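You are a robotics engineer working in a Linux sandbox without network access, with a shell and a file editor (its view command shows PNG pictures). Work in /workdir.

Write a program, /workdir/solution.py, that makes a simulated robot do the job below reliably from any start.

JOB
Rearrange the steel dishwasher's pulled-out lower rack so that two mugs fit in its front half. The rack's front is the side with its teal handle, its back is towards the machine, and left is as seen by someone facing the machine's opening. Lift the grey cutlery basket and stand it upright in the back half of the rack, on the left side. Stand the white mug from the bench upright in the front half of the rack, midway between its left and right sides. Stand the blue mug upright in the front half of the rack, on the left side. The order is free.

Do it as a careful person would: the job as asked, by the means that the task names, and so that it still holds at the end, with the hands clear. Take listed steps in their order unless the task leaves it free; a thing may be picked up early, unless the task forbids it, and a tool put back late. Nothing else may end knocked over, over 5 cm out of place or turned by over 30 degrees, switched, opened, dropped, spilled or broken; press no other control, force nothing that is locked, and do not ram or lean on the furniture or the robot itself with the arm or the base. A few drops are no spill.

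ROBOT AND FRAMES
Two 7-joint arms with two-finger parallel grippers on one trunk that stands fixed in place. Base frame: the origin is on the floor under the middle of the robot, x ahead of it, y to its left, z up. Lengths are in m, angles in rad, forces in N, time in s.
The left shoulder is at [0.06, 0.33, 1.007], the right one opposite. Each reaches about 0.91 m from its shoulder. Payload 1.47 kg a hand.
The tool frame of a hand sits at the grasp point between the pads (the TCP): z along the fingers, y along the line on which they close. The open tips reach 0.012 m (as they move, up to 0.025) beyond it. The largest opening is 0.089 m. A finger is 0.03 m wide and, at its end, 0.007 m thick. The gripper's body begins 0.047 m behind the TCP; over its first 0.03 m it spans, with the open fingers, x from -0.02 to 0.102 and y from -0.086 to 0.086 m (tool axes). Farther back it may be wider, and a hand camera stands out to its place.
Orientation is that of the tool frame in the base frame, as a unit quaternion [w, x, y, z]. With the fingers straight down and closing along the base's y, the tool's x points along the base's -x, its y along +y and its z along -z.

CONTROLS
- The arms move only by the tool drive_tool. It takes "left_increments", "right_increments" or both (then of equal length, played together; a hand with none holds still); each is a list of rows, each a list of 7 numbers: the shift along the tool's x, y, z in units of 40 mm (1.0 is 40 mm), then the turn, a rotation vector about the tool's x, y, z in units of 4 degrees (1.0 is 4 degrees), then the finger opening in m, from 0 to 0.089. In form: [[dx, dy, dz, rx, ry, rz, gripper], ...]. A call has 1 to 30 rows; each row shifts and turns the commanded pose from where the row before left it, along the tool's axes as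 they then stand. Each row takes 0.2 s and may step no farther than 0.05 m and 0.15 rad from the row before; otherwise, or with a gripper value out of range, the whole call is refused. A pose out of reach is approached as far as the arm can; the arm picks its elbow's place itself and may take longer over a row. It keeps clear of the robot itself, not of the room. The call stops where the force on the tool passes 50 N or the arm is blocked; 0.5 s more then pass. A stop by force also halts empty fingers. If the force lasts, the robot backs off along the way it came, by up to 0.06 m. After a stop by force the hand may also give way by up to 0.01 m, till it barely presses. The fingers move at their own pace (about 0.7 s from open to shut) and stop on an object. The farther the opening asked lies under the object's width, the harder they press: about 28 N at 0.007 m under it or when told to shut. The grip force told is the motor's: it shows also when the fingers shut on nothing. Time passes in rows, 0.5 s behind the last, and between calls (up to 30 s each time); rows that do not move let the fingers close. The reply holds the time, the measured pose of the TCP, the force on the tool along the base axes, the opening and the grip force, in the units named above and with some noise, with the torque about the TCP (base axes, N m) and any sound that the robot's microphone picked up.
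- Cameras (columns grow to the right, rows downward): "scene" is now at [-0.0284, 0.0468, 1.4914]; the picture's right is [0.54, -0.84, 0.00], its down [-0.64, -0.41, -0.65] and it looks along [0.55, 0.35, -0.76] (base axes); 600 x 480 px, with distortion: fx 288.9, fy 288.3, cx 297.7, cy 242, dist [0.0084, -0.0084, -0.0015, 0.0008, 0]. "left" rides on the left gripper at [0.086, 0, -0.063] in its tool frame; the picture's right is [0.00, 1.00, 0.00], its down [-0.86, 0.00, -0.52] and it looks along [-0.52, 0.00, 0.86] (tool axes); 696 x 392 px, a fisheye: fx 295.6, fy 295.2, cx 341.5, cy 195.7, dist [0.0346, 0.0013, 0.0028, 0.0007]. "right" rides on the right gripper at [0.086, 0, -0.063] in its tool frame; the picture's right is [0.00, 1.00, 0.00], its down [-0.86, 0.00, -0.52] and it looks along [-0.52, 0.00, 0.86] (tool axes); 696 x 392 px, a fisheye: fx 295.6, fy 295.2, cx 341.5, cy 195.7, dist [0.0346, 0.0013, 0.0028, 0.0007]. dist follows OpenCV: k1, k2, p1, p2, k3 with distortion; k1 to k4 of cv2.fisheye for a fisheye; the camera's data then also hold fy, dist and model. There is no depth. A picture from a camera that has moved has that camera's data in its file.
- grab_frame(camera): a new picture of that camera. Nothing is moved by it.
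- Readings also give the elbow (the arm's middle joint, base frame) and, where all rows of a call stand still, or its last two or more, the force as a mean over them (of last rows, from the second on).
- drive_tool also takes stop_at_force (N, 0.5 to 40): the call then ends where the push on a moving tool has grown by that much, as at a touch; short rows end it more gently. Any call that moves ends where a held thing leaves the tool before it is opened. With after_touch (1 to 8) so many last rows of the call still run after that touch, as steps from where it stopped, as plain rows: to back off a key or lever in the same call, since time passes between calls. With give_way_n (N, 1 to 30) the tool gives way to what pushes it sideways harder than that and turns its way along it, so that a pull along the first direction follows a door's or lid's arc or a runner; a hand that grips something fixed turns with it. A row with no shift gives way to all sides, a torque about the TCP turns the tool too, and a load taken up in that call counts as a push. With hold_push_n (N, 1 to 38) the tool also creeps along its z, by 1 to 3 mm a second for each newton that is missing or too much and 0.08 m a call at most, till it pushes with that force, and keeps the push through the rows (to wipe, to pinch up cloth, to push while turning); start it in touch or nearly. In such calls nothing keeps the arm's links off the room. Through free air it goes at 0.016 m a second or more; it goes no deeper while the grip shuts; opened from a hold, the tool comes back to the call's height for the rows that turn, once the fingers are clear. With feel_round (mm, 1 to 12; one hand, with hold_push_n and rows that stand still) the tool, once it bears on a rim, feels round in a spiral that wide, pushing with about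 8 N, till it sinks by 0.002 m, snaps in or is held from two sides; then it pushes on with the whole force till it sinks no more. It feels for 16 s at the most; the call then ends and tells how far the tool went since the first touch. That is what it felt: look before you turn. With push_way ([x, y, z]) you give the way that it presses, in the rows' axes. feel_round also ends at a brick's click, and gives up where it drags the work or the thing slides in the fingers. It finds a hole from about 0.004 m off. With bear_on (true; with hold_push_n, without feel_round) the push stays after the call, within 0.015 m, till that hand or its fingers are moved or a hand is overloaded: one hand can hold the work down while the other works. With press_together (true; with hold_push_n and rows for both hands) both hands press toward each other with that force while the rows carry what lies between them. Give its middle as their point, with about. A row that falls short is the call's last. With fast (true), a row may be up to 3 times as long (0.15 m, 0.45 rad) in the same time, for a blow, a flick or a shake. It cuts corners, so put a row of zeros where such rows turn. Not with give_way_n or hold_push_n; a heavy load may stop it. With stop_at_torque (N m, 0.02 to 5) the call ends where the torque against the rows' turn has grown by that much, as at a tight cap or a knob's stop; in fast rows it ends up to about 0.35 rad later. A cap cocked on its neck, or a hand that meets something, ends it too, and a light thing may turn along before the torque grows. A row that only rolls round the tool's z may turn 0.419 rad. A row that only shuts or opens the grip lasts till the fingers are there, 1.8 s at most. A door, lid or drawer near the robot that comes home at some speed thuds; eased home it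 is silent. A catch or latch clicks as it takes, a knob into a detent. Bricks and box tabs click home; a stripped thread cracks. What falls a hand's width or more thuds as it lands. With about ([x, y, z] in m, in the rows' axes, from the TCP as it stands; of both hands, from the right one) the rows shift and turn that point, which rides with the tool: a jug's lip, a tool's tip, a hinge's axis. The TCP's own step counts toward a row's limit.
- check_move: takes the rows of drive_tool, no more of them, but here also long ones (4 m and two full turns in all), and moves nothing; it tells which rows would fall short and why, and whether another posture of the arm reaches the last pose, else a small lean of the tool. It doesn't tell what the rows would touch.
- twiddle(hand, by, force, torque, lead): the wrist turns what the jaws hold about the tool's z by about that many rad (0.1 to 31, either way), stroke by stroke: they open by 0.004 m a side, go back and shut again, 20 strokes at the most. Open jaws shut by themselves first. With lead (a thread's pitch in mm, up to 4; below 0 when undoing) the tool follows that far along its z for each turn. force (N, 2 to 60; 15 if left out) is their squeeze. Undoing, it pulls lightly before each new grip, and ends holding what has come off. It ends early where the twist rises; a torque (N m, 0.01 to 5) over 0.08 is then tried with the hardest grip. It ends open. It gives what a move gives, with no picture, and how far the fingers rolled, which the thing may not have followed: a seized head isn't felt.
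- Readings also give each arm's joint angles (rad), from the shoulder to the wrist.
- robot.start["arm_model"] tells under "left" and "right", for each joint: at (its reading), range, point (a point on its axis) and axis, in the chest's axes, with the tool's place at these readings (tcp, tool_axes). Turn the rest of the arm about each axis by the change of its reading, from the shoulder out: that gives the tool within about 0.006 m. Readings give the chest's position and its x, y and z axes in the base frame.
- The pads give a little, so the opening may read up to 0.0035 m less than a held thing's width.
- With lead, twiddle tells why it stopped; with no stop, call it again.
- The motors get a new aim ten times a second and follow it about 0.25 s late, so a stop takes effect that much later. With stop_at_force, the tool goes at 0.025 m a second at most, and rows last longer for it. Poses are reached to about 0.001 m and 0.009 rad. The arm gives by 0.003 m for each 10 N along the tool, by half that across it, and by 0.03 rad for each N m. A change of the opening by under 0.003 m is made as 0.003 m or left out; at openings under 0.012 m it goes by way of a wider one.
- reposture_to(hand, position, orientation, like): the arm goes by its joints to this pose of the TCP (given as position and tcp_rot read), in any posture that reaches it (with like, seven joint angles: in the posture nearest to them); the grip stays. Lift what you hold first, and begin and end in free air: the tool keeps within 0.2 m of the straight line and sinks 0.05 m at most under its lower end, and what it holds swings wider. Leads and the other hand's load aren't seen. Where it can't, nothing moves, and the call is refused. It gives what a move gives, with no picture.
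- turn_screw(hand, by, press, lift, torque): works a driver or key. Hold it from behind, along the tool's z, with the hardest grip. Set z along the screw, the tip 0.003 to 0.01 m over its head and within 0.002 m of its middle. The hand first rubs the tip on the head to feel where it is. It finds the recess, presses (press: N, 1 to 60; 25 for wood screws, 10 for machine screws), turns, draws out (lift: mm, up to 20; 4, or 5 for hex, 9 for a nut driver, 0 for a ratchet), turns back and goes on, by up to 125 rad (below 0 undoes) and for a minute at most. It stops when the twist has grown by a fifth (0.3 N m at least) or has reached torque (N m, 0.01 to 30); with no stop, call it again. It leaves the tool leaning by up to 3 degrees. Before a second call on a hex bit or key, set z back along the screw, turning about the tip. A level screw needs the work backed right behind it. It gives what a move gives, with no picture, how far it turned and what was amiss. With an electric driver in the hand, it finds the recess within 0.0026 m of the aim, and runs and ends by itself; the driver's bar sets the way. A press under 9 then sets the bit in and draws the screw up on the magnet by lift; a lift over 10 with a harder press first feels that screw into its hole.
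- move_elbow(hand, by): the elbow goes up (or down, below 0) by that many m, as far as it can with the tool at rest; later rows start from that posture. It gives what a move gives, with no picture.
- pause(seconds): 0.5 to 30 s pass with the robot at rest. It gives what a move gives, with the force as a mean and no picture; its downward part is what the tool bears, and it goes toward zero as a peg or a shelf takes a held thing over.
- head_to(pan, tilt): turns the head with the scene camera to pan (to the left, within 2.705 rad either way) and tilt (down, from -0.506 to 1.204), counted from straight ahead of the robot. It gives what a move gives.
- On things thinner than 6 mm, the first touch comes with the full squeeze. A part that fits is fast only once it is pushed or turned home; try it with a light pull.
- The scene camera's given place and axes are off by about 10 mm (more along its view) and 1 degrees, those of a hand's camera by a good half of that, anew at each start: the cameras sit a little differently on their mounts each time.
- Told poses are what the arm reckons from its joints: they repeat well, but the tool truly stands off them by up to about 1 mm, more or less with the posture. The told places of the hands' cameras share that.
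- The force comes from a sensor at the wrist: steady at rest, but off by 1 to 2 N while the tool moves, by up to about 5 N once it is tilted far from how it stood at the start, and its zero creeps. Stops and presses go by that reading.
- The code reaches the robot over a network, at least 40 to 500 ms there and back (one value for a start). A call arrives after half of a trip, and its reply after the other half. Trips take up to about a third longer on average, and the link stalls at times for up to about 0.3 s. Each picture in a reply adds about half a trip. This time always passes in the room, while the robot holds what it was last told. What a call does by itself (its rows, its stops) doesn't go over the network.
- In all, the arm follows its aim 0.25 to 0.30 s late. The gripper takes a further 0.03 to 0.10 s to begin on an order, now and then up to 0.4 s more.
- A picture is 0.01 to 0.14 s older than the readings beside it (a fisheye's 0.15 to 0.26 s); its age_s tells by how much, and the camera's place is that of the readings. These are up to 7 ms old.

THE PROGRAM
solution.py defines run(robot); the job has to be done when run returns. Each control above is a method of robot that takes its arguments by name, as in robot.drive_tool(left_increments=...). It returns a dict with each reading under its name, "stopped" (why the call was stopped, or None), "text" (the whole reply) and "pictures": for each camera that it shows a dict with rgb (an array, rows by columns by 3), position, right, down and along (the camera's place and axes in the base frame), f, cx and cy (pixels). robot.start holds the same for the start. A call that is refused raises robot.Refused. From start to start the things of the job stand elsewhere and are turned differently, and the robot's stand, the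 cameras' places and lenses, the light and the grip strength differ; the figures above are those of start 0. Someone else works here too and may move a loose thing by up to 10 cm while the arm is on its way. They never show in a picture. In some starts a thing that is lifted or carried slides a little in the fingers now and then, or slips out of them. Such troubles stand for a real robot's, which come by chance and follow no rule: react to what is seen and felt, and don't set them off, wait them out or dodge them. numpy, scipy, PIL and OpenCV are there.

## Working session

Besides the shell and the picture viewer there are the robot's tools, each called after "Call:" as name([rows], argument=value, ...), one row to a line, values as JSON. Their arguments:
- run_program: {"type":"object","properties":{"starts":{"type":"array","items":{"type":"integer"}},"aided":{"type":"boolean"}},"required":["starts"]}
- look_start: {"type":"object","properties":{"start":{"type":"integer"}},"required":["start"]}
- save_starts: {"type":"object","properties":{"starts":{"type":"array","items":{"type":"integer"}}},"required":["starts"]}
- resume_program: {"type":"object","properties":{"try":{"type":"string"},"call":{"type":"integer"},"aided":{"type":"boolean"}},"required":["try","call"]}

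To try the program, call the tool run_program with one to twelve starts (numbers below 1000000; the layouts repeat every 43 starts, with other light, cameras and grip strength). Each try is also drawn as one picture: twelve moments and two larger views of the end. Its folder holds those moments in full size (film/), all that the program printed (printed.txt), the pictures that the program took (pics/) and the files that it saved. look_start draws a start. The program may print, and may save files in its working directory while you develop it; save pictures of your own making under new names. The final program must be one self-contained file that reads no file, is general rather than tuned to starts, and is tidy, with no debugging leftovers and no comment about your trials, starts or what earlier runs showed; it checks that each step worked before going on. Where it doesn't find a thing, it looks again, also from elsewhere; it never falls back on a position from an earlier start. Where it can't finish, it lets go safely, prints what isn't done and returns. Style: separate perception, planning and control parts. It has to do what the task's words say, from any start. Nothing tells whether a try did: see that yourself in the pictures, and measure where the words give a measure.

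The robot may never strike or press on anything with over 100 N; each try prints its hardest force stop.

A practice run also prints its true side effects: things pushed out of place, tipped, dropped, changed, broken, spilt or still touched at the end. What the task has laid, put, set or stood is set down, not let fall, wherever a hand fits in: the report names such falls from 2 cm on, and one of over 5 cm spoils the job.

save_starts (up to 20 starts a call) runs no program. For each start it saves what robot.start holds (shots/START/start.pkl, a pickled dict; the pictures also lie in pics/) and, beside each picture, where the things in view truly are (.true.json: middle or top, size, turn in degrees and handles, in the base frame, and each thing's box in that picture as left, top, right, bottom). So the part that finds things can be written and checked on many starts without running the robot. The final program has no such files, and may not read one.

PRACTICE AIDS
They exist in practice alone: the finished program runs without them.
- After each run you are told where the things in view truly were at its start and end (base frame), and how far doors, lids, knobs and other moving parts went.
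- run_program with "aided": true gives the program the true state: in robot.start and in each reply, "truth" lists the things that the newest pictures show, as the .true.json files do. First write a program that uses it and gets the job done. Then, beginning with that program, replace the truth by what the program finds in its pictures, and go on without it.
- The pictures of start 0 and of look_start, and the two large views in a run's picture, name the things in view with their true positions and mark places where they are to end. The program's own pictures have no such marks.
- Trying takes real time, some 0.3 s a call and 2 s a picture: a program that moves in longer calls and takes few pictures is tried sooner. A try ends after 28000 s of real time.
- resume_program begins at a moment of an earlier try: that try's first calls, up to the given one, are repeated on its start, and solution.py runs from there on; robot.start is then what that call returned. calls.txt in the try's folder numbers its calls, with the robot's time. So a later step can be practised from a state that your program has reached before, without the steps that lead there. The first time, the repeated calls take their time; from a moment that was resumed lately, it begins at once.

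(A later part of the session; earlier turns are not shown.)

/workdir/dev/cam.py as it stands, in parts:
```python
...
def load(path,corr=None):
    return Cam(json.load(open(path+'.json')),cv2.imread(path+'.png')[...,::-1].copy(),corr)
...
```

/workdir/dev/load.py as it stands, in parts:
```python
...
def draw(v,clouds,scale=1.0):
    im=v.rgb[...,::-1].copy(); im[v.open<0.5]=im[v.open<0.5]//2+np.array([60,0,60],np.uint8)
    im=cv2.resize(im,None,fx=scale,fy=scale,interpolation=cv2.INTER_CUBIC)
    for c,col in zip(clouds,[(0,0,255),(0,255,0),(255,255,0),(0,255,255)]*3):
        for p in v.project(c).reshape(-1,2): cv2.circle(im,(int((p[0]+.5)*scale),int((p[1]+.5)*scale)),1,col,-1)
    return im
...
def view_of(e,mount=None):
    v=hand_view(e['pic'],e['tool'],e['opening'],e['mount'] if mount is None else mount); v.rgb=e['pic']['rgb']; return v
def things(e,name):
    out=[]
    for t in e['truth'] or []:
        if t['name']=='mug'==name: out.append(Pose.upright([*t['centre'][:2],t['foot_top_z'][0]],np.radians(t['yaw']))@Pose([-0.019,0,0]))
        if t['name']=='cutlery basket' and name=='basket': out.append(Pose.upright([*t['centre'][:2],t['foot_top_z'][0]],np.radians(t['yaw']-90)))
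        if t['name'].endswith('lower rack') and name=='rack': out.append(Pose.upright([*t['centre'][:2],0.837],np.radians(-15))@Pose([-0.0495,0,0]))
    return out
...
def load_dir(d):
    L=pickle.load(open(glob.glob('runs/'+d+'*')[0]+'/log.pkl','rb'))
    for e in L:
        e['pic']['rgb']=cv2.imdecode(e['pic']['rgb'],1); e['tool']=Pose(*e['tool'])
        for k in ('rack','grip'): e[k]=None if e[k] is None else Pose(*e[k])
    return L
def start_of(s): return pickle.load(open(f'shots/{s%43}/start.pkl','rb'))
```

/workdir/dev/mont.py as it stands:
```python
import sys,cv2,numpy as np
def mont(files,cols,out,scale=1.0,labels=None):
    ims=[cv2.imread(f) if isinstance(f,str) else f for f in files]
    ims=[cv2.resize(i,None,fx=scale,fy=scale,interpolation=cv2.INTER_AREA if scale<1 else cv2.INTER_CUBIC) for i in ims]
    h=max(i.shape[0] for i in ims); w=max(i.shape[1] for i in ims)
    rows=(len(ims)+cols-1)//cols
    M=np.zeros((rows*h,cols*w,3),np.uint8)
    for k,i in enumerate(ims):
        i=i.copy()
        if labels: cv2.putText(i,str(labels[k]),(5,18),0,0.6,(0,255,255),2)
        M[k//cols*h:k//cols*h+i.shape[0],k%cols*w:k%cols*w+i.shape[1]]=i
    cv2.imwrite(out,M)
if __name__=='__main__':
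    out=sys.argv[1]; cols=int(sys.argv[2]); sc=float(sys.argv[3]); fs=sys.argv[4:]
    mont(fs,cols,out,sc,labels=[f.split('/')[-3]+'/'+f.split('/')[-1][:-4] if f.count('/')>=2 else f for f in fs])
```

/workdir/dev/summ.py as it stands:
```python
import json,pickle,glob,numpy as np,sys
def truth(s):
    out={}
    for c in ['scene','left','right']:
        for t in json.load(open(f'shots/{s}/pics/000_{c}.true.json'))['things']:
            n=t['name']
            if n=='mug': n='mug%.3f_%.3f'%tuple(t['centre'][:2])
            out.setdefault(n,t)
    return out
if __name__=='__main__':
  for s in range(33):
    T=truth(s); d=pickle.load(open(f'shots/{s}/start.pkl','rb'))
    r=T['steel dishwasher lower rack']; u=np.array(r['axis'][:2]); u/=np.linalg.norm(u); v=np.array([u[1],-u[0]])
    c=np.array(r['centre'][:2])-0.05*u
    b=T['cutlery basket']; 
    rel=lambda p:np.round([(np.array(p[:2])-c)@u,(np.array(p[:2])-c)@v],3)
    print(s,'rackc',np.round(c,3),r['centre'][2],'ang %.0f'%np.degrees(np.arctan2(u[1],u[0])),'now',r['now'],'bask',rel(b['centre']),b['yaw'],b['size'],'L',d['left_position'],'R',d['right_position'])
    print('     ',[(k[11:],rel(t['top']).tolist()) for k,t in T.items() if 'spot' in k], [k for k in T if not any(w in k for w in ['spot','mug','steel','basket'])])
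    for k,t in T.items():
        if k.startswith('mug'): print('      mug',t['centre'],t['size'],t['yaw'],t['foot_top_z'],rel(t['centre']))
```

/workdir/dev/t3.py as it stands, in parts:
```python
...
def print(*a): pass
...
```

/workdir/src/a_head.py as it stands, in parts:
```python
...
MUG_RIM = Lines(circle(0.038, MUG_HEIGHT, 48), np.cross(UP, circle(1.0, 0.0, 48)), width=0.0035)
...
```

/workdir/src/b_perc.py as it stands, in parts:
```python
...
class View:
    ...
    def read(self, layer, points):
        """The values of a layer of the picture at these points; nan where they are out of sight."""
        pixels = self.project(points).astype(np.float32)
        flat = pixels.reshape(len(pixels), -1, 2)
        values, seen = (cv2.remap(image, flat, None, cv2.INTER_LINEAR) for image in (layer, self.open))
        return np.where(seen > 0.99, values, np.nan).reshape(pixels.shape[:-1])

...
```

Call:
run_program(starts=[10,11,4,14,15,16,18,19], aided=true)

```text
start 10: the program ran to its end; ended at 328 s after 219 calls; force stops 0; side effects: none; picture: runs/020_start10/film.png
truly, at the start (base frame, m): cutlery basket middle [0.464, 0.804, 0.946], turned 75.0 degrees; lower rack back left spot top [0.223, 0.678, 0.837], turned 75.0 degrees; mug middle [0.467, 0.302, 0.757], turned 123.0 degrees; lower rack front middle spot top [0.456, 0.777, 0.837], turned 75.0 degrees; mug middle [0.522, 0.123, 0.757], turned 7.0 degrees; lower rack front left spot top [0.417, 0.627, 0.837], turned 75.0 degrees; left basket lid middle [0.451, 0.757, 0.965], turned to -0.0 degrees (shut 0.0, open 86.0); right basket lid middle [0.476, 0.851, 0.965], turned to -0.0 degrees (shut 0.0, open 86.0); steel dishwasher lower rack middle [0.407, 0.79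, 0.88], slid to 0.525 (shut 0.0, open 0.525); dinner plate middle [0.562, -0.145, 0.735], turned 130.0 degrees; dinner plate middle [0.561, -0.146, 0.729], turned 110.0 degrees; dinner plate middle [0.56, -0.147, 0.722], turned 90.0 degrees
truly, at the end (base frame, m): cutlery basket middle [0.22, 0.683, 0.946], turned 75.0 degrees; mug middle [0.545, 0.769, 0.884], turned 102.0 degrees; lower rack front middle spot top [0.456, 0.777, 0.837], turned 75.0 degrees; mug middle [0.504, 0.58, 0.884], turned -115.0 degrees; lower rack front left spot top [0.417, 0.627, 0.837], turned 75.0 degrees; steel dishwasher cover release key middle [0.647, 0.635, 0.812], slid to -0.0 (shut 0.0, open 0.002); left basket lid middle [0.208, 0.636, 0.965], turned to -0.0 degrees (shut 0.0, open 86.0); right basket lid middle [0.233, 0.73, 0.965], turned to -0.0 degrees (shut 0.0, open 86.0); used tumbler middle [0.615, 0.293, 0.756], turned 90.0 degrees; steel dishwasher lower rack middle [0.407, 0.79, 0.88], slid to 0.525 (shut 0.0, open 0.525)
truly, parts that move: left basket lid turns from 0 (shut) to 86 (open) degrees: -0 at the start, -0 to -0 on the way, -0 at the end; right basket lid turns from 0 (shut) to 86 (open) degrees: -0 at the start, -0 to -0 on the way, -0 at the end; steel dishwasher lower rack slides from 0 (shut) to 525 (open) mm: 525 at the start, 525 to 525 on the way, 525 at the end; steel dishwasher cover release key slides from 0 (shut) to 2 (open) mm: -0 at the start, -0 to -0 on the way, -0 at the end; steel dishwasher door turns from 0 (shut) to 90 (open) degrees: 90 at the start, 90 to 90 on the way, 90 at the end; steel dishwasher tablet cover slides from 0 (shut) to 66 (open) mm: 66 at the start, 66 to 66 on the way, 66 at the end
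DBG lowered True [-0.0012 -0.0004 -0.    ] 0.5
white: it is no longer where it was seen
DBG lowered True [ 0.0034 -0.0012  0.0024] 1.7
DBG lowered True [-0.0021 -0.0015  0.005 ] 1.8

start 11: the program ran to its end; ended at 285 s after 218 calls; force stops 0; side effects: none; picture: runs/020_start11/film.png
truly, at the start (base frame, m): cutlery basket middle [0.414, 0.754, 0.946], turned 75.0 degrees; lower rack back left spot top [0.173, 0.628, 0.837], turned 75.0 degrees; mug middle [0.419, 0.278, 0.757], turned -61.0 degrees; lower rack front middle spot top [0.406, 0.727, 0.837], turned 75.0 degrees; mug middle [0.467, 0.106, 0.757], turned -81.0 degrees; lower rack front left spot top [0.367, 0.577, 0.837], turned 75.0 degrees; left basket lid middle [0.401, 0.707, 0.965], turned to -0.0 degrees (shut 0.0, open 86.0); right basket lid middle [0.426, 0.801, 0.965], turned to -0.0 degrees (shut 0.0, open 86.0); steel dishwasher lower rack middle [0.357, 0.74, 0.88], slid to 0.525 (shut 0.0, open 0.525); steel dishwasher upper rack middle [-0.155, 0.826, 1.185], slid to 0.0 (shut 0.0, open 0.44); steel dishwasher door middle [0.384, 0.733, 0.764], turned to 90.0 degrees (shut 0.0, open 90.0); steel dishwasher salt cap middle [-0.067, 0.677, 0.778], turned 90.0 degrees
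truly, at the end (base frame, m): cutlery basket middle [0.173, 0.634, 0.946], turned 75.0 degrees; mug middle [0.507, 0.719, 0.884], turned 67.0 degrees; lower rack front middle spot top [0.406, 0.727, 0.837], turned 75.0 degrees; mug middle [0.449, 0.538, 0.884], turned -119.0 degrees; lower rack front left spot top [0.367, 0.577, 0.837], turned 75.0 degrees; steel dishwasher cover release key middle [0.597, 0.585, 0.812], slid to -0.0 (shut 0.0, open 0.002); left basket lid middle [0.161, 0.587, 0.965], turned to -0.0 degrees (shut 0.0, open 86.0); steel dishwasher lower rack middle [0.357, 0.74, 0.88], slid to 0.525 (shut 0.0, open 0.525); steel dishwasher tablet cover middle [0.627, 0.697, 0.814], slid to 0.066 (shut 0.0, open 0.066); right basket lid middle [0.186, 0.681, 0.965], turned to -0.0 degrees (shut 0.0, open 86.0); used tumbler middle [0.565, 0.265, 0.756], turned 90.0 degrees
truly, parts that move: left basket lid turns from 0 (shut) to 86 (open) degrees: -0 at the start, -0 to -0 on the way, -0 at the end; right basket lid turns from 0 (shut) to 86 (open) degrees: -0 at the start, -0 to -0 on the way, -0 at the end; steel dishwasher lower rack slides from 0 (shut) to 525 (open) mm: 525 at the start, 525 to 525 on the way, 525 at the end; steel dishwasher upper rack slides from 0 (shut) to 440 (open) mm: 0 at the start, 0 to 0 on the way, 0 at the end; steel dishwasher door turns from 0 (shut) to 90 (open) degrees: 90 at the start, 90 to 90 on the way, 90 at the end; steel dishwasher cover release key slides from 0 (shut) to 2 (open) mm: -0 at the start, -0 to -0 on the way, -0 at the end; steel dishwasher tablet cover slides from 0 (shut) to 66 (open) mm: 66 at the start, 66 to 66 on the way, 66 at the end
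DBG lowered True [-0.0005  0.0008  0.0006] 0.6
white: it is no longer where it was seen
DBG lowered True [ 0.0015 -0.0001  0.0035] 1.1
DBG lowered True [-0.0039 -0.0003  0.0032] 2.1

start 4: the program ran to its end; ended at 282 s after 184 calls; force stops 0; side effects: none; picture: runs/020_start4/film.png
truly, at the start (base frame, m): cutlery basket middle [0.414, 0.754, 0.946], turned 75.0 degrees; lower rack back left spot top [0.174, 0.628, 0.837], turned 75.0 degrees; mug middle [0.424, 0.26, 0.757], turned -168.0 degrees; lower rack front middle spot top [0.407, 0.727, 0.837], turned 75.0 degrees; mug middle [0.484, 0.087, 0.757], turned 45.0 degrees; lower rack front left spot top [0.367, 0.577, 0.837], turned 75.0 degrees; left basket lid middle [0.401, 0.707, 0.965], turned to -0.0 degrees (shut 0.0, open 86.0); steel dishwasher lower rack middle [0.358, 0.74, 0.88], slid to 0.525 (shut 0.0, open 0.525); right basket lid middle [0.426, 0.801, 0.965], turned to -0.0 degrees (shut 0.0, open 86.0); steel dishwasher upper rack middle [-0.155, 0.826, 1.185], slid to 0.0 (shut 0.0, open 0.44); steel dishwasher door middle [0.384, 0.733, 0.764], turned to 90.0 degrees (shut 0.0, open 90.0); steel dishwasher salt cap middle [-0.067, 0.677, 0.778], turned 90.0 degrees
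truly, at the end (base frame, m): cutlery basket middle [0.172, 0.633, 0.946], turned 75.0 degrees; mug middle [0.498, 0.684, 0.884], turned -97.0 degrees; lower rack front middle spot top [0.407, 0.727, 0.837], turned 75.0 degrees; mug middle [0.456, 0.532, 0.884], turned -99.0 degrees; lower rack front left spot top [0.367, 0.577, 0.837], turned 75.0 degrees; steel dishwasher cover release key middle [0.598, 0.585, 0.812], slid to -0.0 (shut 0.0, open 0.002); left basket lid middle [0.159, 0.586, 0.965], turned to -0.0 degrees (shut 0.0, open 86.0); steel dishwasher lower rack middle [0.358, 0.74, 0.88], slid to 0.525 (shut 0.0, open 0.525); steel dishwasher tablet cover middle [0.628, 0.697, 0.814], slid to 0.066 (shut 0.0, open 0.066); right basket lid middle [0.185, 0.68, 0.965], turned to -0.0 degrees (shut 0.0, open 86.0)
truly, parts that move: left basket lid turns from 0 (shut) to 86 (open) degrees: -0 at the start, -0 to -0 on the way, -0 at the end; steel dishwasher lower rack slides from 0 (shut) to 525 (open) mm: 525 at the start, 525 to 525 on the way, 525 at the end; right basket lid turns from 0 (shut) to 86 (open) degrees: -0 at the start, -0 to -0 on the way, -0 at the end; steel dishwasher upper rack slides from 0 (shut) to 440 (open) mm: 0 at the start, 0 to 0 on the way, 0 at the end; steel dishwasher door turns from 0 (shut) to 90 (open) degrees: 90 at the start, 90 to 90 on the way, 90 at the end; steel dishwasher cover release key slides from 0 (shut) to 2 (open) mm: -0 at the start, -0 to -0 on the way, -0 at the end; steel dishwasher tablet cover slides from 0 (shut) to 66 (open) mm: 66 at the start, 66 to 66 on the way, 66 at the end
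DBG lowered True [-0.0011  0.0009  0.0008] 0.3
DBG lowered True [0.0028 0.0032 0.0038] 2.1
DBG lowered True [0.0002 0.0011 0.0048] 0.3

start 14: the program ran to its end; ended at 284 s after 195 calls; force stops 0; side effects: none; picture: runs/020_start14/film.png
truly, at the start (base frame, m): cutlery basket middle [0.364, 0.804, 0.946], turned 75.0 degrees; lower rack back left spot top [0.124, 0.678, 0.837], turned 75.0 degrees; mug middle [0.376, 0.302, 0.757], turned -150.0 degrees; mug middle [0.425, 0.132, 0.757], turned -3.0 degrees; lower rack front left spot top [0.317, 0.627, 0.837], turned 75.0 degrees; steel dishwasher upper rack middle [-0.205, 0.876, 1.185], slid to 0.0 (shut 0.0, open 0.44); left basket lid middle [0.351, 0.757, 0.965], turned to -0.0 degrees (shut 0.0, open 86.0); steel dishwasher lower rack middle [0.308, 0.79, 0.88], slid to 0.525 (shut 0.0, open 0.525); right basket lid middle [0.376, 0.851, 0.965], turned to -0.0 degrees (shut 0.0, open 86.0); steel dishwasher upper spray arm middle [-0.24, 0.935, 1.096], turned to -0.0 degrees (shut 0.0, open 360.0); steel dishwasher salt cap middle [-0.117, 0.727, 0.778], turned 90.0 degrees
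truly, at the end (base frame, m): cutlery basket middle [0.125, 0.685, 0.946], turned 75.0 degrees; mug middle [0.462, 0.765, 0.884], turned 53.0 degrees; lower rack front middle spot top [0.357, 0.777, 0.837], turned 75.0 degrees; mug middle [0.395, 0.587, 0.884], turned -126.0 degrees; lower rack front left spot top [0.317, 0.627, 0.837], turned 75.0 degrees; steel dishwasher cover release key middle [0.548, 0.635, 0.812], slid to -0.0 (shut 0.0, open 0.002); used tumbler middle [0.515, 0.292, 0.756], turned 90.0 degrees
truly, parts that move: steel dishwasher upper rack slides from 0 (shut) to 440 (open) mm: 0 at the start, 0 to 0 on the way, 0 at the end; left basket lid turns from 0 (shut) to 86 (open) degrees: -0 at the start, -0 to -0 on the way, -0 at the end; steel dishwasher lower rack slides from 0 (shut) to 525 (open) mm: 525 at the start, 525 to 525 on the way, 525 at the end; right basket lid turns from 0 (shut) to 86 (open) degrees: -0 at the start, -0 to -0 on the way, -0 at the end; steel dishwasher upper spray arm turns from 0 (shut) to 360 (open) degrees: -0 at the start, -0 to -0 on the way, -0 at the end; steel dishwasher cover release key slides from 0 (shut) to 2 (open) mm: -0 at the start, -0 to -0 on the way, -0 at the end; steel dishwasher tablet cover slides from 0 (shut) to 66 (open) mm: 66 at the start, 66 to 66 on the way, 66 at the end; steel dishwasher door turns from 0 (shut) to 90 (open) degrees: 90 at the start, 90 to 90 on the way, 90 at the end
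DBG lowered True [0.0006 0.0007 0.0011] 0.1
DBG lowered True [ 0.0026 -0.0028  0.0051] 2.4
DBG lowered True [-0.0029 -0.0021  0.0028] 1.5

start 15: the program ran to its end; ended at 370 s after 230 calls; force stops 0; side effects: none; picture: runs/020_start15/film.png
truly, at the start (base frame, m): cutlery basket middle [0.414, 0.754, 0.946], turned 75.0 degrees; lower rack back left spot top [0.174, 0.628, 0.837], turned 75.0 degrees; mug middle [0.424, 0.318, 0.757], turned 136.0 degrees; mug middle [0.45, 0.089, 0.757], turned 109.0 degrees; lower rack front left spot top [0.367, 0.577, 0.837], turned 75.0 degrees; left basket lid middle [0.401, 0.707, 0.965], turned to -0.0 degrees (shut 0.0, open 86.0); right basket lid middle [0.426, 0.801, 0.965], turned to -0.0 degrees (shut 0.0, open 86.0); steel dishwasher lower rack middle [0.358, 0.74, 0.88], slid to 0.525 (shut 0.0, open 0.525); steel dishwasher cover release key middle [0.598, 0.585, 0.812], slid to -0.0 (shut 0.0, open 0.002); used tumbler middle [0.565, 0.187, 0.756], turned 90.0 degrees; steel dishwasher door middle [0.384, 0.733, 0.764], turned to 90.0 degrees (shut 0.0, open 90.0); spoon middle [0.707, 0.007, 0.719], turned 177.0 degrees; teaspoon middle [0.713, 0.062, 0.717], turned -176.0 degrees; spoon middle [0.713, -0.053, 0.719], turned -178.0 degrees; steel dishwasher tablet cover middle [0.628, 0.697, 0.814], slid to 0.066 (shut 0.0, open 0.066); fork middle [0.707, -0.108, 0.721], turned 178.0 degrees
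truly, at the end (base frame, m): cutlery basket middle [0.173, 0.633, 0.946], turned 75.0 degrees; mug middle [0.489, 0.687, 0.884], turned -123.0 degrees; lower rack front middle spot top [0.407, 0.727, 0.837], turned 75.0 degrees; mug middle [0.452, 0.535, 0.884], turned -115.0 degrees; lower rack front left spot top [0.367, 0.577, 0.837], turned 75.0 degrees; steel dishwasher cover release key middle [0.598, 0.585, 0.812], slid to -0.0 (shut 0.0, open 0.002); left basket lid middle [0.161, 0.586, 0.965], turned to -0.0 degrees (shut 0.0, open 86.0); steel dishwasher lower rack middle [0.358, 0.74, 0.88], slid to 0.525 (shut 0.0, open 0.525); steel dishwasher tablet cover middle [0.628, 0.697, 0.814], slid to 0.066 (shut 0.0, open 0.066); right basket lid middle [0.186, 0.68, 0.965], turned to -0.0 degrees (shut 0.0, open 86.0)
truly, parts that move: left basket lid turns from 0 (shut) to 86 (open) degrees: -0 at the start, -0 to -0 on the way, -0 at the end; right basket lid turns from 0 (shut) to 86 (open) degrees: -0 at the start, -0 to -0 on the way, -0 at the end; steel dishwasher lower rack slides from 0 (shut) to 525 (open) mm: 525 at the start, 525 to 525 on the way, 525 at the end; steel dishwasher cover release key slides from 0 (shut) to 2 (open) mm: -0 at the start, -0 to -0 on the way, -0 at the end; steel dishwasher door turns from 0 (shut) to 90 (open) degrees: 90 at the start, 90 to 90 on the way, 90 at the end; steel dishwasher tablet cover slides from 0 (shut) to 66 (open) mm: 66 at the start, 66 to 66 on the way, 66 at the end; steel dishwasher upper rack slides from 0 (shut) to 440 (open) mm: 0 at the start, 0 to 0 on the way, 0 at the end
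DBG lowered True [0.0004 0.0012 0.0011] 0.0
white: it is no longer where it was seen
DBG lowered True [-0.0005  0.0021  0.0042] 0.8
DBG lowered True [-0.0016 -0.0001  0.0035] 0.9

start 16: the program ran to its end; ended at 319 s after 218 calls; force stops 0; side effects: none; picture: runs/020_start16/film.png
truly, at the start (base frame, m): cutlery basket middle [0.414, 0.754, 0.946], turned 75.0 degrees; lower rack back left spot top [0.174, 0.628, 0.837], turned 75.0 degrees; mug middle [0.426, 0.342, 0.757], turned 165.0 degrees; lower rack front middle spot top [0.407, 0.727, 0.837], turned 75.0 degrees; mug middle [0.508, 0.031, 0.757], turned -90.0 degrees; lower rack front left spot top [0.367, 0.577, 0.837], turned 75.0 degrees; left basket lid middle [0.401, 0.707, 0.965], turned to -0.0 degrees (shut 0.0, open 86.0); steel dishwasher lower rack middle [0.358, 0.74, 0.88], slid to 0.525 (shut 0.0, open 0.525); right basket lid middle [0.426, 0.801, 0.965], turned to -0.0 degrees (shut 0.0, open 86.0); steel dishwasher door middle [0.384, 0.733, 0.764], turned to 90.0 degrees (shut 0.0, open 90.0); steel dishwasher salt cap middle [-0.067, 0.677, 0.778], turned 90.0 degrees
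truly, at the end (base frame, m): cutlery basket middle [0.173, 0.633, 0.946], turned 75.0 degrees; mug middle [0.506, 0.717, 0.884], turned 68.0 degrees; lower rack front middle spot top [0.407, 0.727, 0.837], turned 75.0 degrees; mug middle [0.459, 0.531, 0.884], turned -99.0 degrees; lower rack front left spot top [0.367, 0.577, 0.837], turned 75.0 degrees; steel dishwasher cover release key middle [0.598, 0.585, 0.812], slid to -0.0 (shut 0.0, open 0.002); left basket lid middle [0.161, 0.586, 0.965], turned to -0.0 degrees (shut 0.0, open 86.0); steel dishwasher lower rack middle [0.358, 0.74, 0.88], slid to 0.525 (shut 0.0, open 0.525); steel dishwasher tablet cover middle [0.628, 0.697, 0.814], slid to 0.066 (shut 0.0, open 0.066); right basket lid middle [0.186, 0.68, 0.965], turned to -0.0 degrees (shut 0.0, open 86.0)
truly, parts that move: left basket lid turns from 0 (shut) to 86 (open) degrees: -0 at the start, -0 to -0 on the way, -0 at the end; steel dishwasher lower rack slides from 0 (shut) to 525 (open) mm: 525 at the start, 525 to 525 on the way, 525 at the end; right basket lid turns from 0 (shut) to 86 (open) degrees: -0 at the start, -0 to -0 on the way, -0 at the end; steel dishwasher door turns from 0 (shut) to 90 (open) degrees: 90 at the start, 90 to 90 on the way, 90 at the end; steel dishwasher cover release key slides from 0 (shut) to 2 (open) mm: -0 at the start, -0 to -0 on the way, -0 at the end; steel dishwasher tablet cover slides from 0 (shut) to 66 (open) mm: 66 at the start, 66 to 66 on the way, 66 at the end
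DBG lowered True [0.0004 0.0007 0.0006] 0.1
white: it is no longer where it was seen
DBG lowered True [ 0.0033 -0.0008  0.0031] 1.9
DBG lowered True [-0.0017  0.0001  0.0055] 0.6

start 18: the program ran to its end; ended at 636 s after 395 calls; force stops 0; side effects: none; picture: runs/020_start18/film.png
truly, at the start (base frame, m): cutlery basket middle [0.414, 0.754, 0.946], turned 75.0 degrees; lower rack back left spot top [0.173, 0.628, 0.837], turned 75.0 degrees; mug middle [0.422, 0.345, 0.757], turned -45.0 degrees; lower rack front middle spot top [0.406, 0.727, 0.837], turned 75.0 degrees; mug middle [0.421, 0.151, 0.757], turned -171.0 degrees; lower rack front left spot top [0.367, 0.577, 0.837], turned 75.0 degrees; left basket lid middle [0.401, 0.707, 0.965], turned to -0.0 degrees (shut 0.0, open 86.0); steel dishwasher lower rack middle [0.357, 0.74, 0.88], slid to 0.525 (shut 0.0, open 0.525); right basket lid middle [0.426, 0.801, 0.965], turned to -0.0 degrees (shut 0.0, open 86.0); used tumbler middle [0.565, 0.182, 0.756], turned 90.0 degrees
truly, at the end (base frame, m): cutlery basket middle [0.173, 0.632, 0.946], turned 75.0 degrees; mug middle [0.422, 0.345, 0.757], turned -45.0 degrees; lower rack front middle spot top [0.406, 0.727, 0.837], turned 75.0 degrees; mug middle [0.449, 0.532, 0.884], turned -113.0 degrees; lower rack front left spot top [0.366, 0.577, 0.837], turned 75.0 degrees; steel dishwasher cover release key middle [0.597, 0.585, 0.812], slid to -0.0 (shut 0.0, open 0.002); left basket lid middle [0.16, 0.585, 0.965], turned to -0.0 degrees (shut 0.0, open 86.0); steel dishwasher lower rack middle [0.357, 0.74, 0.88], slid to 0.5245 (shut 0.0, open 0.525); steel dishwasher tablet cover middle [0.627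, 0.697, 0.814], slid to 0.066 (shut 0.0, open 0.066); right basket lid middle [0.185, 0.679, 0.965], turned to -0.0 degrees (shut 0.0, open 86.0)
truly, parts that move: left basket lid turns from 0 (shut) to 86 (open) degrees: -0 at the start, -0 to -0 on the way, -0 at the end; steel dishwasher lower rack slides from 0 (shut) to 525 (open) mm: 525 at the start, 524.4 to 525 on the way, 524.5 at the end; right basket lid turns from 0 (shut) to 86 (open) degrees: -0 at the start, -0 to -0 on the way, -0 at the end; steel dishwasher cover release key slides from 0 (shut) to 2 (open) mm: -0 at the start, -0 to -0 on the way, -0 at the end; steel dishwasher tablet cover slides from 0 (shut) to 66 (open) mm: 66 at the start, 66 to 66 on the way, 66 at the end; steel dishwasher door turns from 0 (shut) to 90 (open) degrees: 90 at the start, 90 to 90 on the way, 90 at the end; steel dishwasher upper rack slides from 0 (shut) to 440 (open) mm: 0 at the start, 0 to 0 on the way, 0 at the end
DBG lowered True [ 0.001  -0.      0.0016] 0.1
white: it was not found
white: it was not found
white: it was not found
white: it was not found
white: it was not found
white: it was not found
DBG lowered True [0.     0.0012 0.0057] 0.8
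Not done: the white mug does not stand at the front middle of the rack.

start 19: the program ran to its end; ended at 325 s after 202 calls; force stops 0; side effects: none; picture: runs/020_start19/film.png
truly, at the start (base frame, m): cutlery basket middle [0.264, 0.804, 0.946], turned 75.0 degrees; lower rack back left spot top [0.024, 0.678, 0.837], turned 75.0 degrees; mug middle [0.283, 0.375, 0.757], turned -142.0 degrees; mug middle [0.331, 0.101, 0.757], turned -178.0 degrees; lower rack front left spot top [0.217, 0.627, 0.837], turned 75.0 degrees; left basket lid middle [0.251, 0.757, 0.965], turned to -0.0 degrees (shut 0.0, open 86.0); right basket lid middle [0.276, 0.851, 0.965], turned to -0.0 degrees (shut 0.0, open 86.0); steel dishwasher lower rack middle [0.208, 0.79, 0.88], slid to 0.525 (shut 0.0, open 0.525); steel dishwasher upper rack middle [-0.305, 0.876, 1.185], slid to 0.0 (shut 0.0, open 0.44); steel dishwasher door middle [0.234, 0.783, 0.764], turned to 90.0 degrees (shut 0.0, open 90.0); front cup shelf middle [-0.176, 1.061, 1.246], turned to -0.0 degrees (shut 0.0, open 95.0); dinner plate middle [0.362, -0.142, 0.735], turned 130.0 degrees; spoon middle [0.563, 0.056, 0.719], turned -178.0 degrees; fork middle [0.557, 0.001, 0.721], turned 178.0 degrees; dinner plate middle [0.361, -0.143, 0.729], turned 110.0 degrees
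truly, at the end (base frame, m): cutlery basket middle [0.023, 0.681, 0.946], turned 75.0 degrees; mug middle [0.352, 0.767, 0.884], turned 92.0 degrees; lower rack front middle spot top [0.257, 0.777, 0.837], turned 75.0 degrees; mug middle [0.305, 0.583, 0.884], turned -105.0 degrees; lower rack front left spot top [0.217, 0.627, 0.837], turned 75.0 degrees; used tumbler middle [0.415, 0.296, 0.756], turned 90.0 degrees
truly, parts that move: left basket lid turns from 0 (shut) to 86 (open) degrees: -0 at the start, -0 to -0 on the way, -0 at the end; right basket lid turns from 0 (shut) to 86 (open) degrees: -0 at the start, -0 to -0 on the way, -0 at the end; steel dishwasher lower rack slides from 0 (shut) to 525 (open) mm: 525 at the start, 524.9 to 525 on the way, 524.9 at the end; steel dishwasher upper rack slides from 0 (shut) to 440 (open) mm: 0 at the start, 0 to 0 on the way, 0 at the end; steel dishwasher door turns from 0 (shut) to 90 (open) degrees: 90 at the start, 90 to 90 on the way, 90 at the end; front cup shelf turns from 0 (shut) to 95 (open) degrees: -0 at the start, -0 to -0 on the way, -0 at the end; steel dishwasher cover release key slides from 0 (shut) to 2 (open) mm: -0 at the start, -0 to -0 on the way, -0 at the end; steel dishwasher tablet cover slides from 0 (shut) to 66 (open) mm: 66 at the start, 66 to 66 on the way, 66 at the end
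DBG lowered True [0.0006 0.     0.0008] 0.3
DBG lowered True [ 0.0026 -0.0015  0.0048] 0.7
DBG lowered True [0.0004 0.0008 0.0039] 0.3
```

```bash
cd /workdir && python3 dev/marg.py 020 | cut -c1-260; sed -n '/LOOK 1[0-9] locate_mug/,/not found/p' runs/020_start18/all.txt | sed 's/ q \[.*//' | head -50; for d in runs/020_*; do echo -n "$d "; grep GRIP $d/all.txt | awk '{gsub(/[][]/,""); printf "%.0f ", $4*1000}'; grep -o 'w 0.00.*' $d/all.txt | sort | uniq | tr '\n' ' '; echo; done
cat > dev/t1.py <<'E'
exec(open('dev/load.py').read())
L=load_dir('020_start18'); ims=[]
I=[i for i,e in enumerate(L) if e['tag'].startswith(('locate_mug','inspect'))][:4]
for i in I:
    e=L[i]; v=view_of(e); ims.append(draw(v,[m(MUG_RIM.points[::4]) for m in things(e,'mug')],1.0)); print(i,e['tag'])
cv2.imwrite('v/a.png',np.vstack([np.hstack(ims[:2]),np.hstack(ims[2:])]))
E
python3 dev/t1.py
```

```text
020_start10 | spot [0.31] | survey [0.53, 0.54] | rackerr [0.1, -1.0] | bask gap 0.36 sup 0.94 | conf [0.2, 0.78] | held 0.89 | rim 0.62/0.85 | hand [0.12, 0.14] | inspect mug [1.1 1.4 0. ] | held mug [4.5 5.6 6.5] | held basket [2.  1.3 1.3] | gripjump 3.2 ti
020_start11 | spot [0.57] | survey [0.55, 0.4] | rackerr [1.5, 0.8] | bask gap 0.44 sup 0.90 | conf [0.25, 0.71] | held 0.90 | rim 0.67/0.88 | hand [0.07, 0.31] | inspect mug [2.5 3.1 0. ] | held mug [6.6 5.2 8.5] | held basket [3.  0.9 1.9] | gripjump 18.0 ti
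020_start14 | spot [0.62] | survey [0.56, 0.36] | rackerr [1.6, 1.2] | bask gap 0.38 sup 0.90 | conf [0.66, 0.83] | held 0.84 | rim 0.65/0.89 | hand [0.07, 0.12] | inspect mug [3.1 2.1 0. ] | held mug [7.4 3.3 9.2] | held basket [2.2 1.9 2.1] | gripjump 3.4 ti
020_start15 | spot [0.52] | survey [0.59, 0.39] | rackerr [0.9, -1.0] | bask gap 0.43 sup 0.99 | conf [0.13, 0.74] | held 0.84 | rim 0.74/0.96 | hand [0.37, 0.39] | inspect mug [1.5 3.1 0. ] | held mug [7.6 3.8 9.9] | held basket [1.9 0.5 2.5] | gripjump 9.2 t
020_start16 | spot [0.62] | survey [0.55, 0.37] | rackerr [0.6, -0.6] | bask gap 0.51 sup 0.98 | conf [0.22, 0.87] | held 0.93 | rim 0.74/0.88 | hand [0.3, 0.31] | inspect mug [1.8 3.3 0. ] | held mug [5.4 4.7 6.4] | held basket [2.1 0.4 1.2] | gripjump 3.4 ti
020_start18 | spot [0.38] | survey [0.52, 0.3] | rackerr [0.4, -2.1] | bask gap 0.34 sup 0.90 | conf [0.8, 0.83] | held 0.69 | rim 0.49/0.60 | hand [0.07, 0.07] | inspect mug [2.  3.2 0. ] | held mug [8.3 6.1 8.1] | held basket [2.3 1.3 1.9] | gripjump 6.6 til
020_start19 | spot [0.54] | survey [0.57, 0.33] | rackerr [0.7, -1.4] | bask gap 0.36 sup 0.90 | conf [0.71, 0.87] | held 0.61 | rim 0.76/0.83 | hand [0.27, 0.3] | inspect mug [1.9 1.7 0. ] | held mug [ 7.  13.8 19.4] | held basket [2.4 0.6 1.6] | gripjump 5.6
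020_start4 | spot [0.47] | survey [0.57, 0.57] | rackerr [0.9, -1.1] | bask gap 0.53 sup 0.96 | conf [0.69, 0.7] | held 0.88 | rim 0.65/0.90 | hand [0.29, 0.32] | inspect mug [1.8 3.1 0. ] | held mug [3.9 4.5 6.1] | held basket [2.5 0.5 1.5] | gripjump 7.0 til
LOOK 12 locate_mug<move_mug 119.0
DBG rim [0.438 0.153 0.71 ] 0.85 0.98 1.0 nan
DBG rim [0.407 0.359 0.71 ] 0.62 0.7 0.69 0.0
LOOK 13 inspect_mug<g 123.3
DBG rim [0.438 0.152 0.71 ] 0.78 1.0 1.0 nan
DBG handle white 0.1 174.0
ERR inspect mug [-1.6 -1.5  0. ] yaw -15.0 tilt 0.0 0
LOOK 14 inspect_mug<g 131.7
DBG rim [0.407 0.357 0.71 ] 0.68 0.71 1.0 nan
DBG handle white 0.03 316.0
ERR inspect mug [-1.3 -1.6  0. ] yaw 1.0 tilt 0.0 0
LOOK 15 locate_mug<move_mug 136.3
DBG rim [0.407 0.357 0.71 ] 0.91 0.81 1.0 nan
DBG rim [0.437 0.152 0.71 ] 0.67 0.94 1.0 0.47
DBG rim [0.568 0.183 0.71 ] 0.26 0.54 1.0 0.0
DBG rim [0.272 0.068 0.71 ] 0.18 0.25 1.0 0.0
DBG rim [0.562 0.177 0.71 ] 0.15 0.54 1.0 0.0
LOOK 16 inspect_mug<g 140.3
DBG rim [0.408 0.356 0.71 ] 0.79 0.75 1.0 nan
DBG handle white 0.09 316.0
ERR inspect mug [-0.8 -2.2  0. ] yaw 1.0 tilt 0.0 0
LOOK 17 locate_mug<move_mug 150.7
DBG rim [0.437 0.155 0.71 ] 0.56 0.69 1.0 0.44
DBG rim [0.565 0.183 0.71 ] 0.24 0.94 0.33 0.0
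DBG rim [0.406 0.36  0.71 ] 0.18 0.64 0.23 0.0
DBG rim [0.262 0.332 0.71 ] 0.18 0.21 1.0 0.0
DBG rim [0.258 0.003 0.71 ] 0.15 0.27 1.0 0.0
LOOK 18 locate_mug<move_mug 157.3
DBG rim [0.408 0.358 0.71 ] 0.76 0.77 1.0 0.0
DBG rim [0.437 0.151 0.71 ] 0.62 0.6 1.0 0.67
LOOK 19 inspect_mug<g 162.8
DBG rim [0.408 0.356 0.71 ] 0.88 0.75 1.0 nan
DBG handle white 0.11 316.0
ERR inspect mug [-0.9 -2.6  0. ] yaw 1.0 tilt 0.0 0
white: it was not found
runs/020_start10 198 197 198 198 74 75 73 75 74 73 70 70 71 71 w 0.0076 w 0.0079 
runs/020_start11 199 203 203 203 78 76 75 78 81 81 81 84 84 84 w 0.0073 w 0.0076 
runs/020_start14 197 197 197 197 74 75 78 79 77 79 77 77 76 77 w 0.0072 w 0.0076 
runs/020_start15 197 197 204 204 87 91 100 101 98 78 77 77 76 76 w 0.0072 w 0.0077 
runs/020_start16 198 197 198 197 74 76 75 77 76 81 82 80 80 79 w 0.0072 w 0.0076 
runs/020_start18 196 196 203 203 80 75 75 75 75 w 0.0072 
runs/020_start19 197 197 196 197 73 72 72 73 72 78 80 79 80 79 w 0.0071 w 0.0076 
runs/020_start4 197 198 197 202 79 86 85 86 84 80 77 82 82 81 w 0.0071 
12 locate_mug<move_mug
13 inspect_mug<g
14 inspect_mug<g
15 locate_mug<move_mug
```

View /workdir/v/a.png

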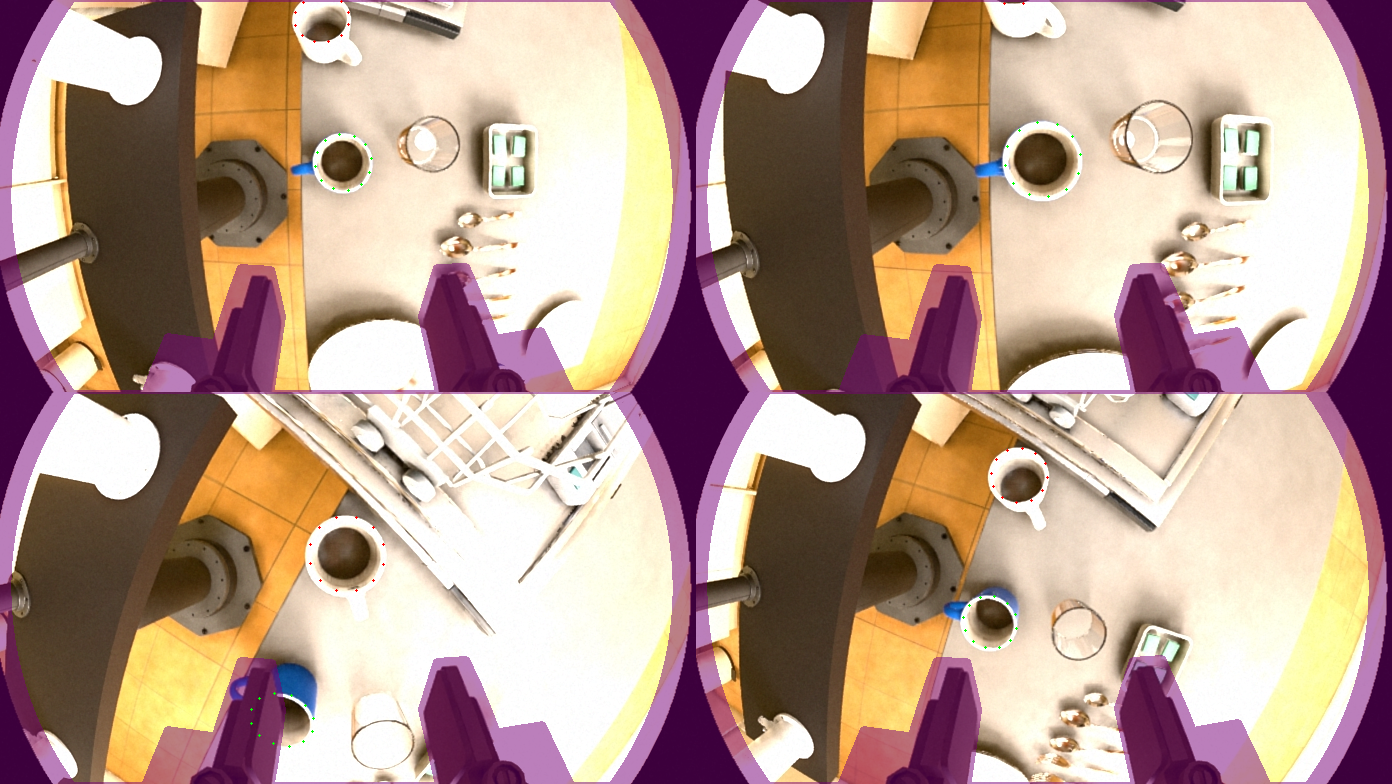

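```bash
cd /workdir && cat > dev/t4.py <<'E'
exec(open('dev/load.py').read())
for d in sorted(glob.glob('runs/01[89]_*')+glob.glob('runs/020_*')):
    L=load_dir(d[5:]); o=[]
    for e in L[:26]:
        g=e['pic']['rgb'][60:330,150:550].min(axis=-1); o.append('%s%d'%(e['tag'][0],100*(g>245).mean()))
    print(d[5:],' '.join(o))
for s in range(33):
    g=np.asarray(start_of(s)['pictures']['left']['rgb'])[60:330,150:550]; print(s,int(g.mean()),int(100*(g.min(axis=-1)>245).mean()),end=' | ')
L=load_dir('020_start18'); mont([L[i]['pic']['rgb'][...,::-1] for i in (0,2,4,6,9,11,16,17,18,19,-8,-7,-6,-5,-4,-3)],4,'v/a.png',0.65)
E
python3 dev/t4.py
```

```text
018_start17 f0 f1 f1 f5 l0 c0 c0 r0 r0 r0 c0 l0 i0 i1 m0 c0 c0 r0 r0 i0 l0 i0 i0 m0 c0 c0
018_start24 f0 f0 f0 f7 l0 c4 c0 r0 r0 r0 c2 l0 i0 m0 c0 c1 i0 l0 i0 m0 c0 c0 r0 r0 r0 i0
018_start30 f0 f6 f0 f4 l3 c0 c0 r0 r0 r0 c0 l0 i0 i0 m0 c0 c0 r0 r6 r4 i0 l0 i0 m0 c0 c0
018_start31 f0 f0 f0 f5 l0 c0 c0 r0 r0 r0 c0 l0 i0 m1 c0 c0 r1 r1 r12 i0 l0 i0 m0 c0 c0 r0
018_start7 f0 f3 f0 f5 l3 c1 c2 r0 r0 r0 c1 l0 i0 m0 c0 c0 r0 r7 r2 i0 l0 l0 l0 i0 m0 c2
018_start8 f0 f13 f10 f6 l8 c5 c4 r1 r0 r0 c4 l3 i0 m0 c0 c8 r9 r13 r18 i2 l2 i2 m2 c1 c0 r5
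019_start10 f0 f3 f0 f6 l0 c0 c2 r0 r0 r0 r0 r0 r0 r0 r0 r0 r0 r0 r0 r0
019_start11 f1 f8 f8 f6 l8 c0 c2 r0 r0 r0 c1 l0 i0 m0 c0 c0 r10 r3 r10 i0 l0 i3 m3 c0 c0 r2
019_start12 f0 f0 f4 f0 l0 c0 c0 r0 r0 r0 c0 l0 i0 m0 c0 c0 r0 r0 r0 i0 l0 i0 m0 c0 c0 r0
019_start13 f0 f0 f0 f2 l0 c0 c0 r0 r0 r0 c0 l0 i0 i0 m0 c0 c0 r0 r0 r0 i0 l0 i0 m0 c0 c0
019_start4 f0 f1 f0 f0 l0 c0 c0 r0 r0 r0 r0 r0 r0 r0 c0 l0 i0 m0 c0 c0 r0 r0 r0 i0 l0 i0
019_start5 f0 f9 f7 f6 l6 c3 c4 r1 r0 r0 c2 l5 i3 i0 m1 c0 c0 r10 r11 r12 i3 l6 i7 m4 c11 c2
019_start6 f0 f0 f1 f0 l3 c0 c0 r0 r0 r0 c0 l0 i0 m0 c0 c0 r0 r0 r0 i0 l0 i0 m0 c0 i0 l0
019_start9 f0 f2 f8 f4 l5 c0 c0 r0 r0 r0 c0 l0 i0 m0 c0 c0 r2 r3 r2 i0 l0 i0 m0 c0 c0 r2
020_start10 f0 f3 f0 f6 l0 c3 c2 r0 r0 r0 r0 c0 l0 i0 i0 m0 c0 i1 l0 i0 i0 m0 c0 c0 r0 r0
020_start11 f1 f8 f8 f6 l8 c0 c0 r0 r0 r0 r0 c2 l0 i1 m0 c0 c0 i0 l0 i0 m0 c0 c1 r0 r0 r8
020_start14 f0 f0 f0 f0 l0 c0 c0 r0 r0 r0 r0 c0 l0 i0 m0 c0 c0 r0 r0 r0 r0 r0 i0 l0 i0 m0
020_start15 f0 f1 f0 f6 l2 c0 c0 r0 r0 r0 r0 c0 l0 i0 i0 m0 c0 i0 l0 i0 i0 m0 c0 c0 r0 r0
020_start16 f0 f4 f0 f5 l5 c3 c2 r0 r0 r0 r0 c1 l1 i0 m0 c0 i0 l0 i0 m0 c0 c4 r1 r1 r0 r11
020_start18 f17 f33 f38 f29 l33 c28 c18 r22 r25 r20 r20 c23 l7 i4 i28 l7 i14 l16 l10 i12 i21 l9 i5 i18 l11 i15
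020_start19 f0 f3 f1 f2 l5 c0 c0 r0 r0 r0 r0 c1 l0 i0 m0 c0 c0 r1 r0 r2 r0 r9 i0 l0 i0 m0
020_start4 f0 f0 f0 f0 l0 c0 c0 r0 r0 r0 r0 c0 l0 i0 m0 c0 c0 r0 r0 r0 r0 r0 i0 l0 i0 m0
0 118 0 | 1 99 0 | 2 130 7 | 3 124 3 | 4 98 0 | 5 132 13 | 6 111 0 | 7 126 10 | 8 141 7 | 9 128 4 | 10 132 6 | 11 130 2 | 12 117 7 | 13 106 5 | 14 94 0 | 15 119 0 | 16 111 3 | 17 109 7 | 18 210 41 | 19 115 7 | 20 119 6 | 21 106 0 | 22 131 4 | 23 108 8 | 24 116 0 | 25 120 4 | 26 114 0 | 27 158 18 | 28 93 0 | 29 131 9 | 30 107 0 | 31 122 1 | 32 111 0 | 
```

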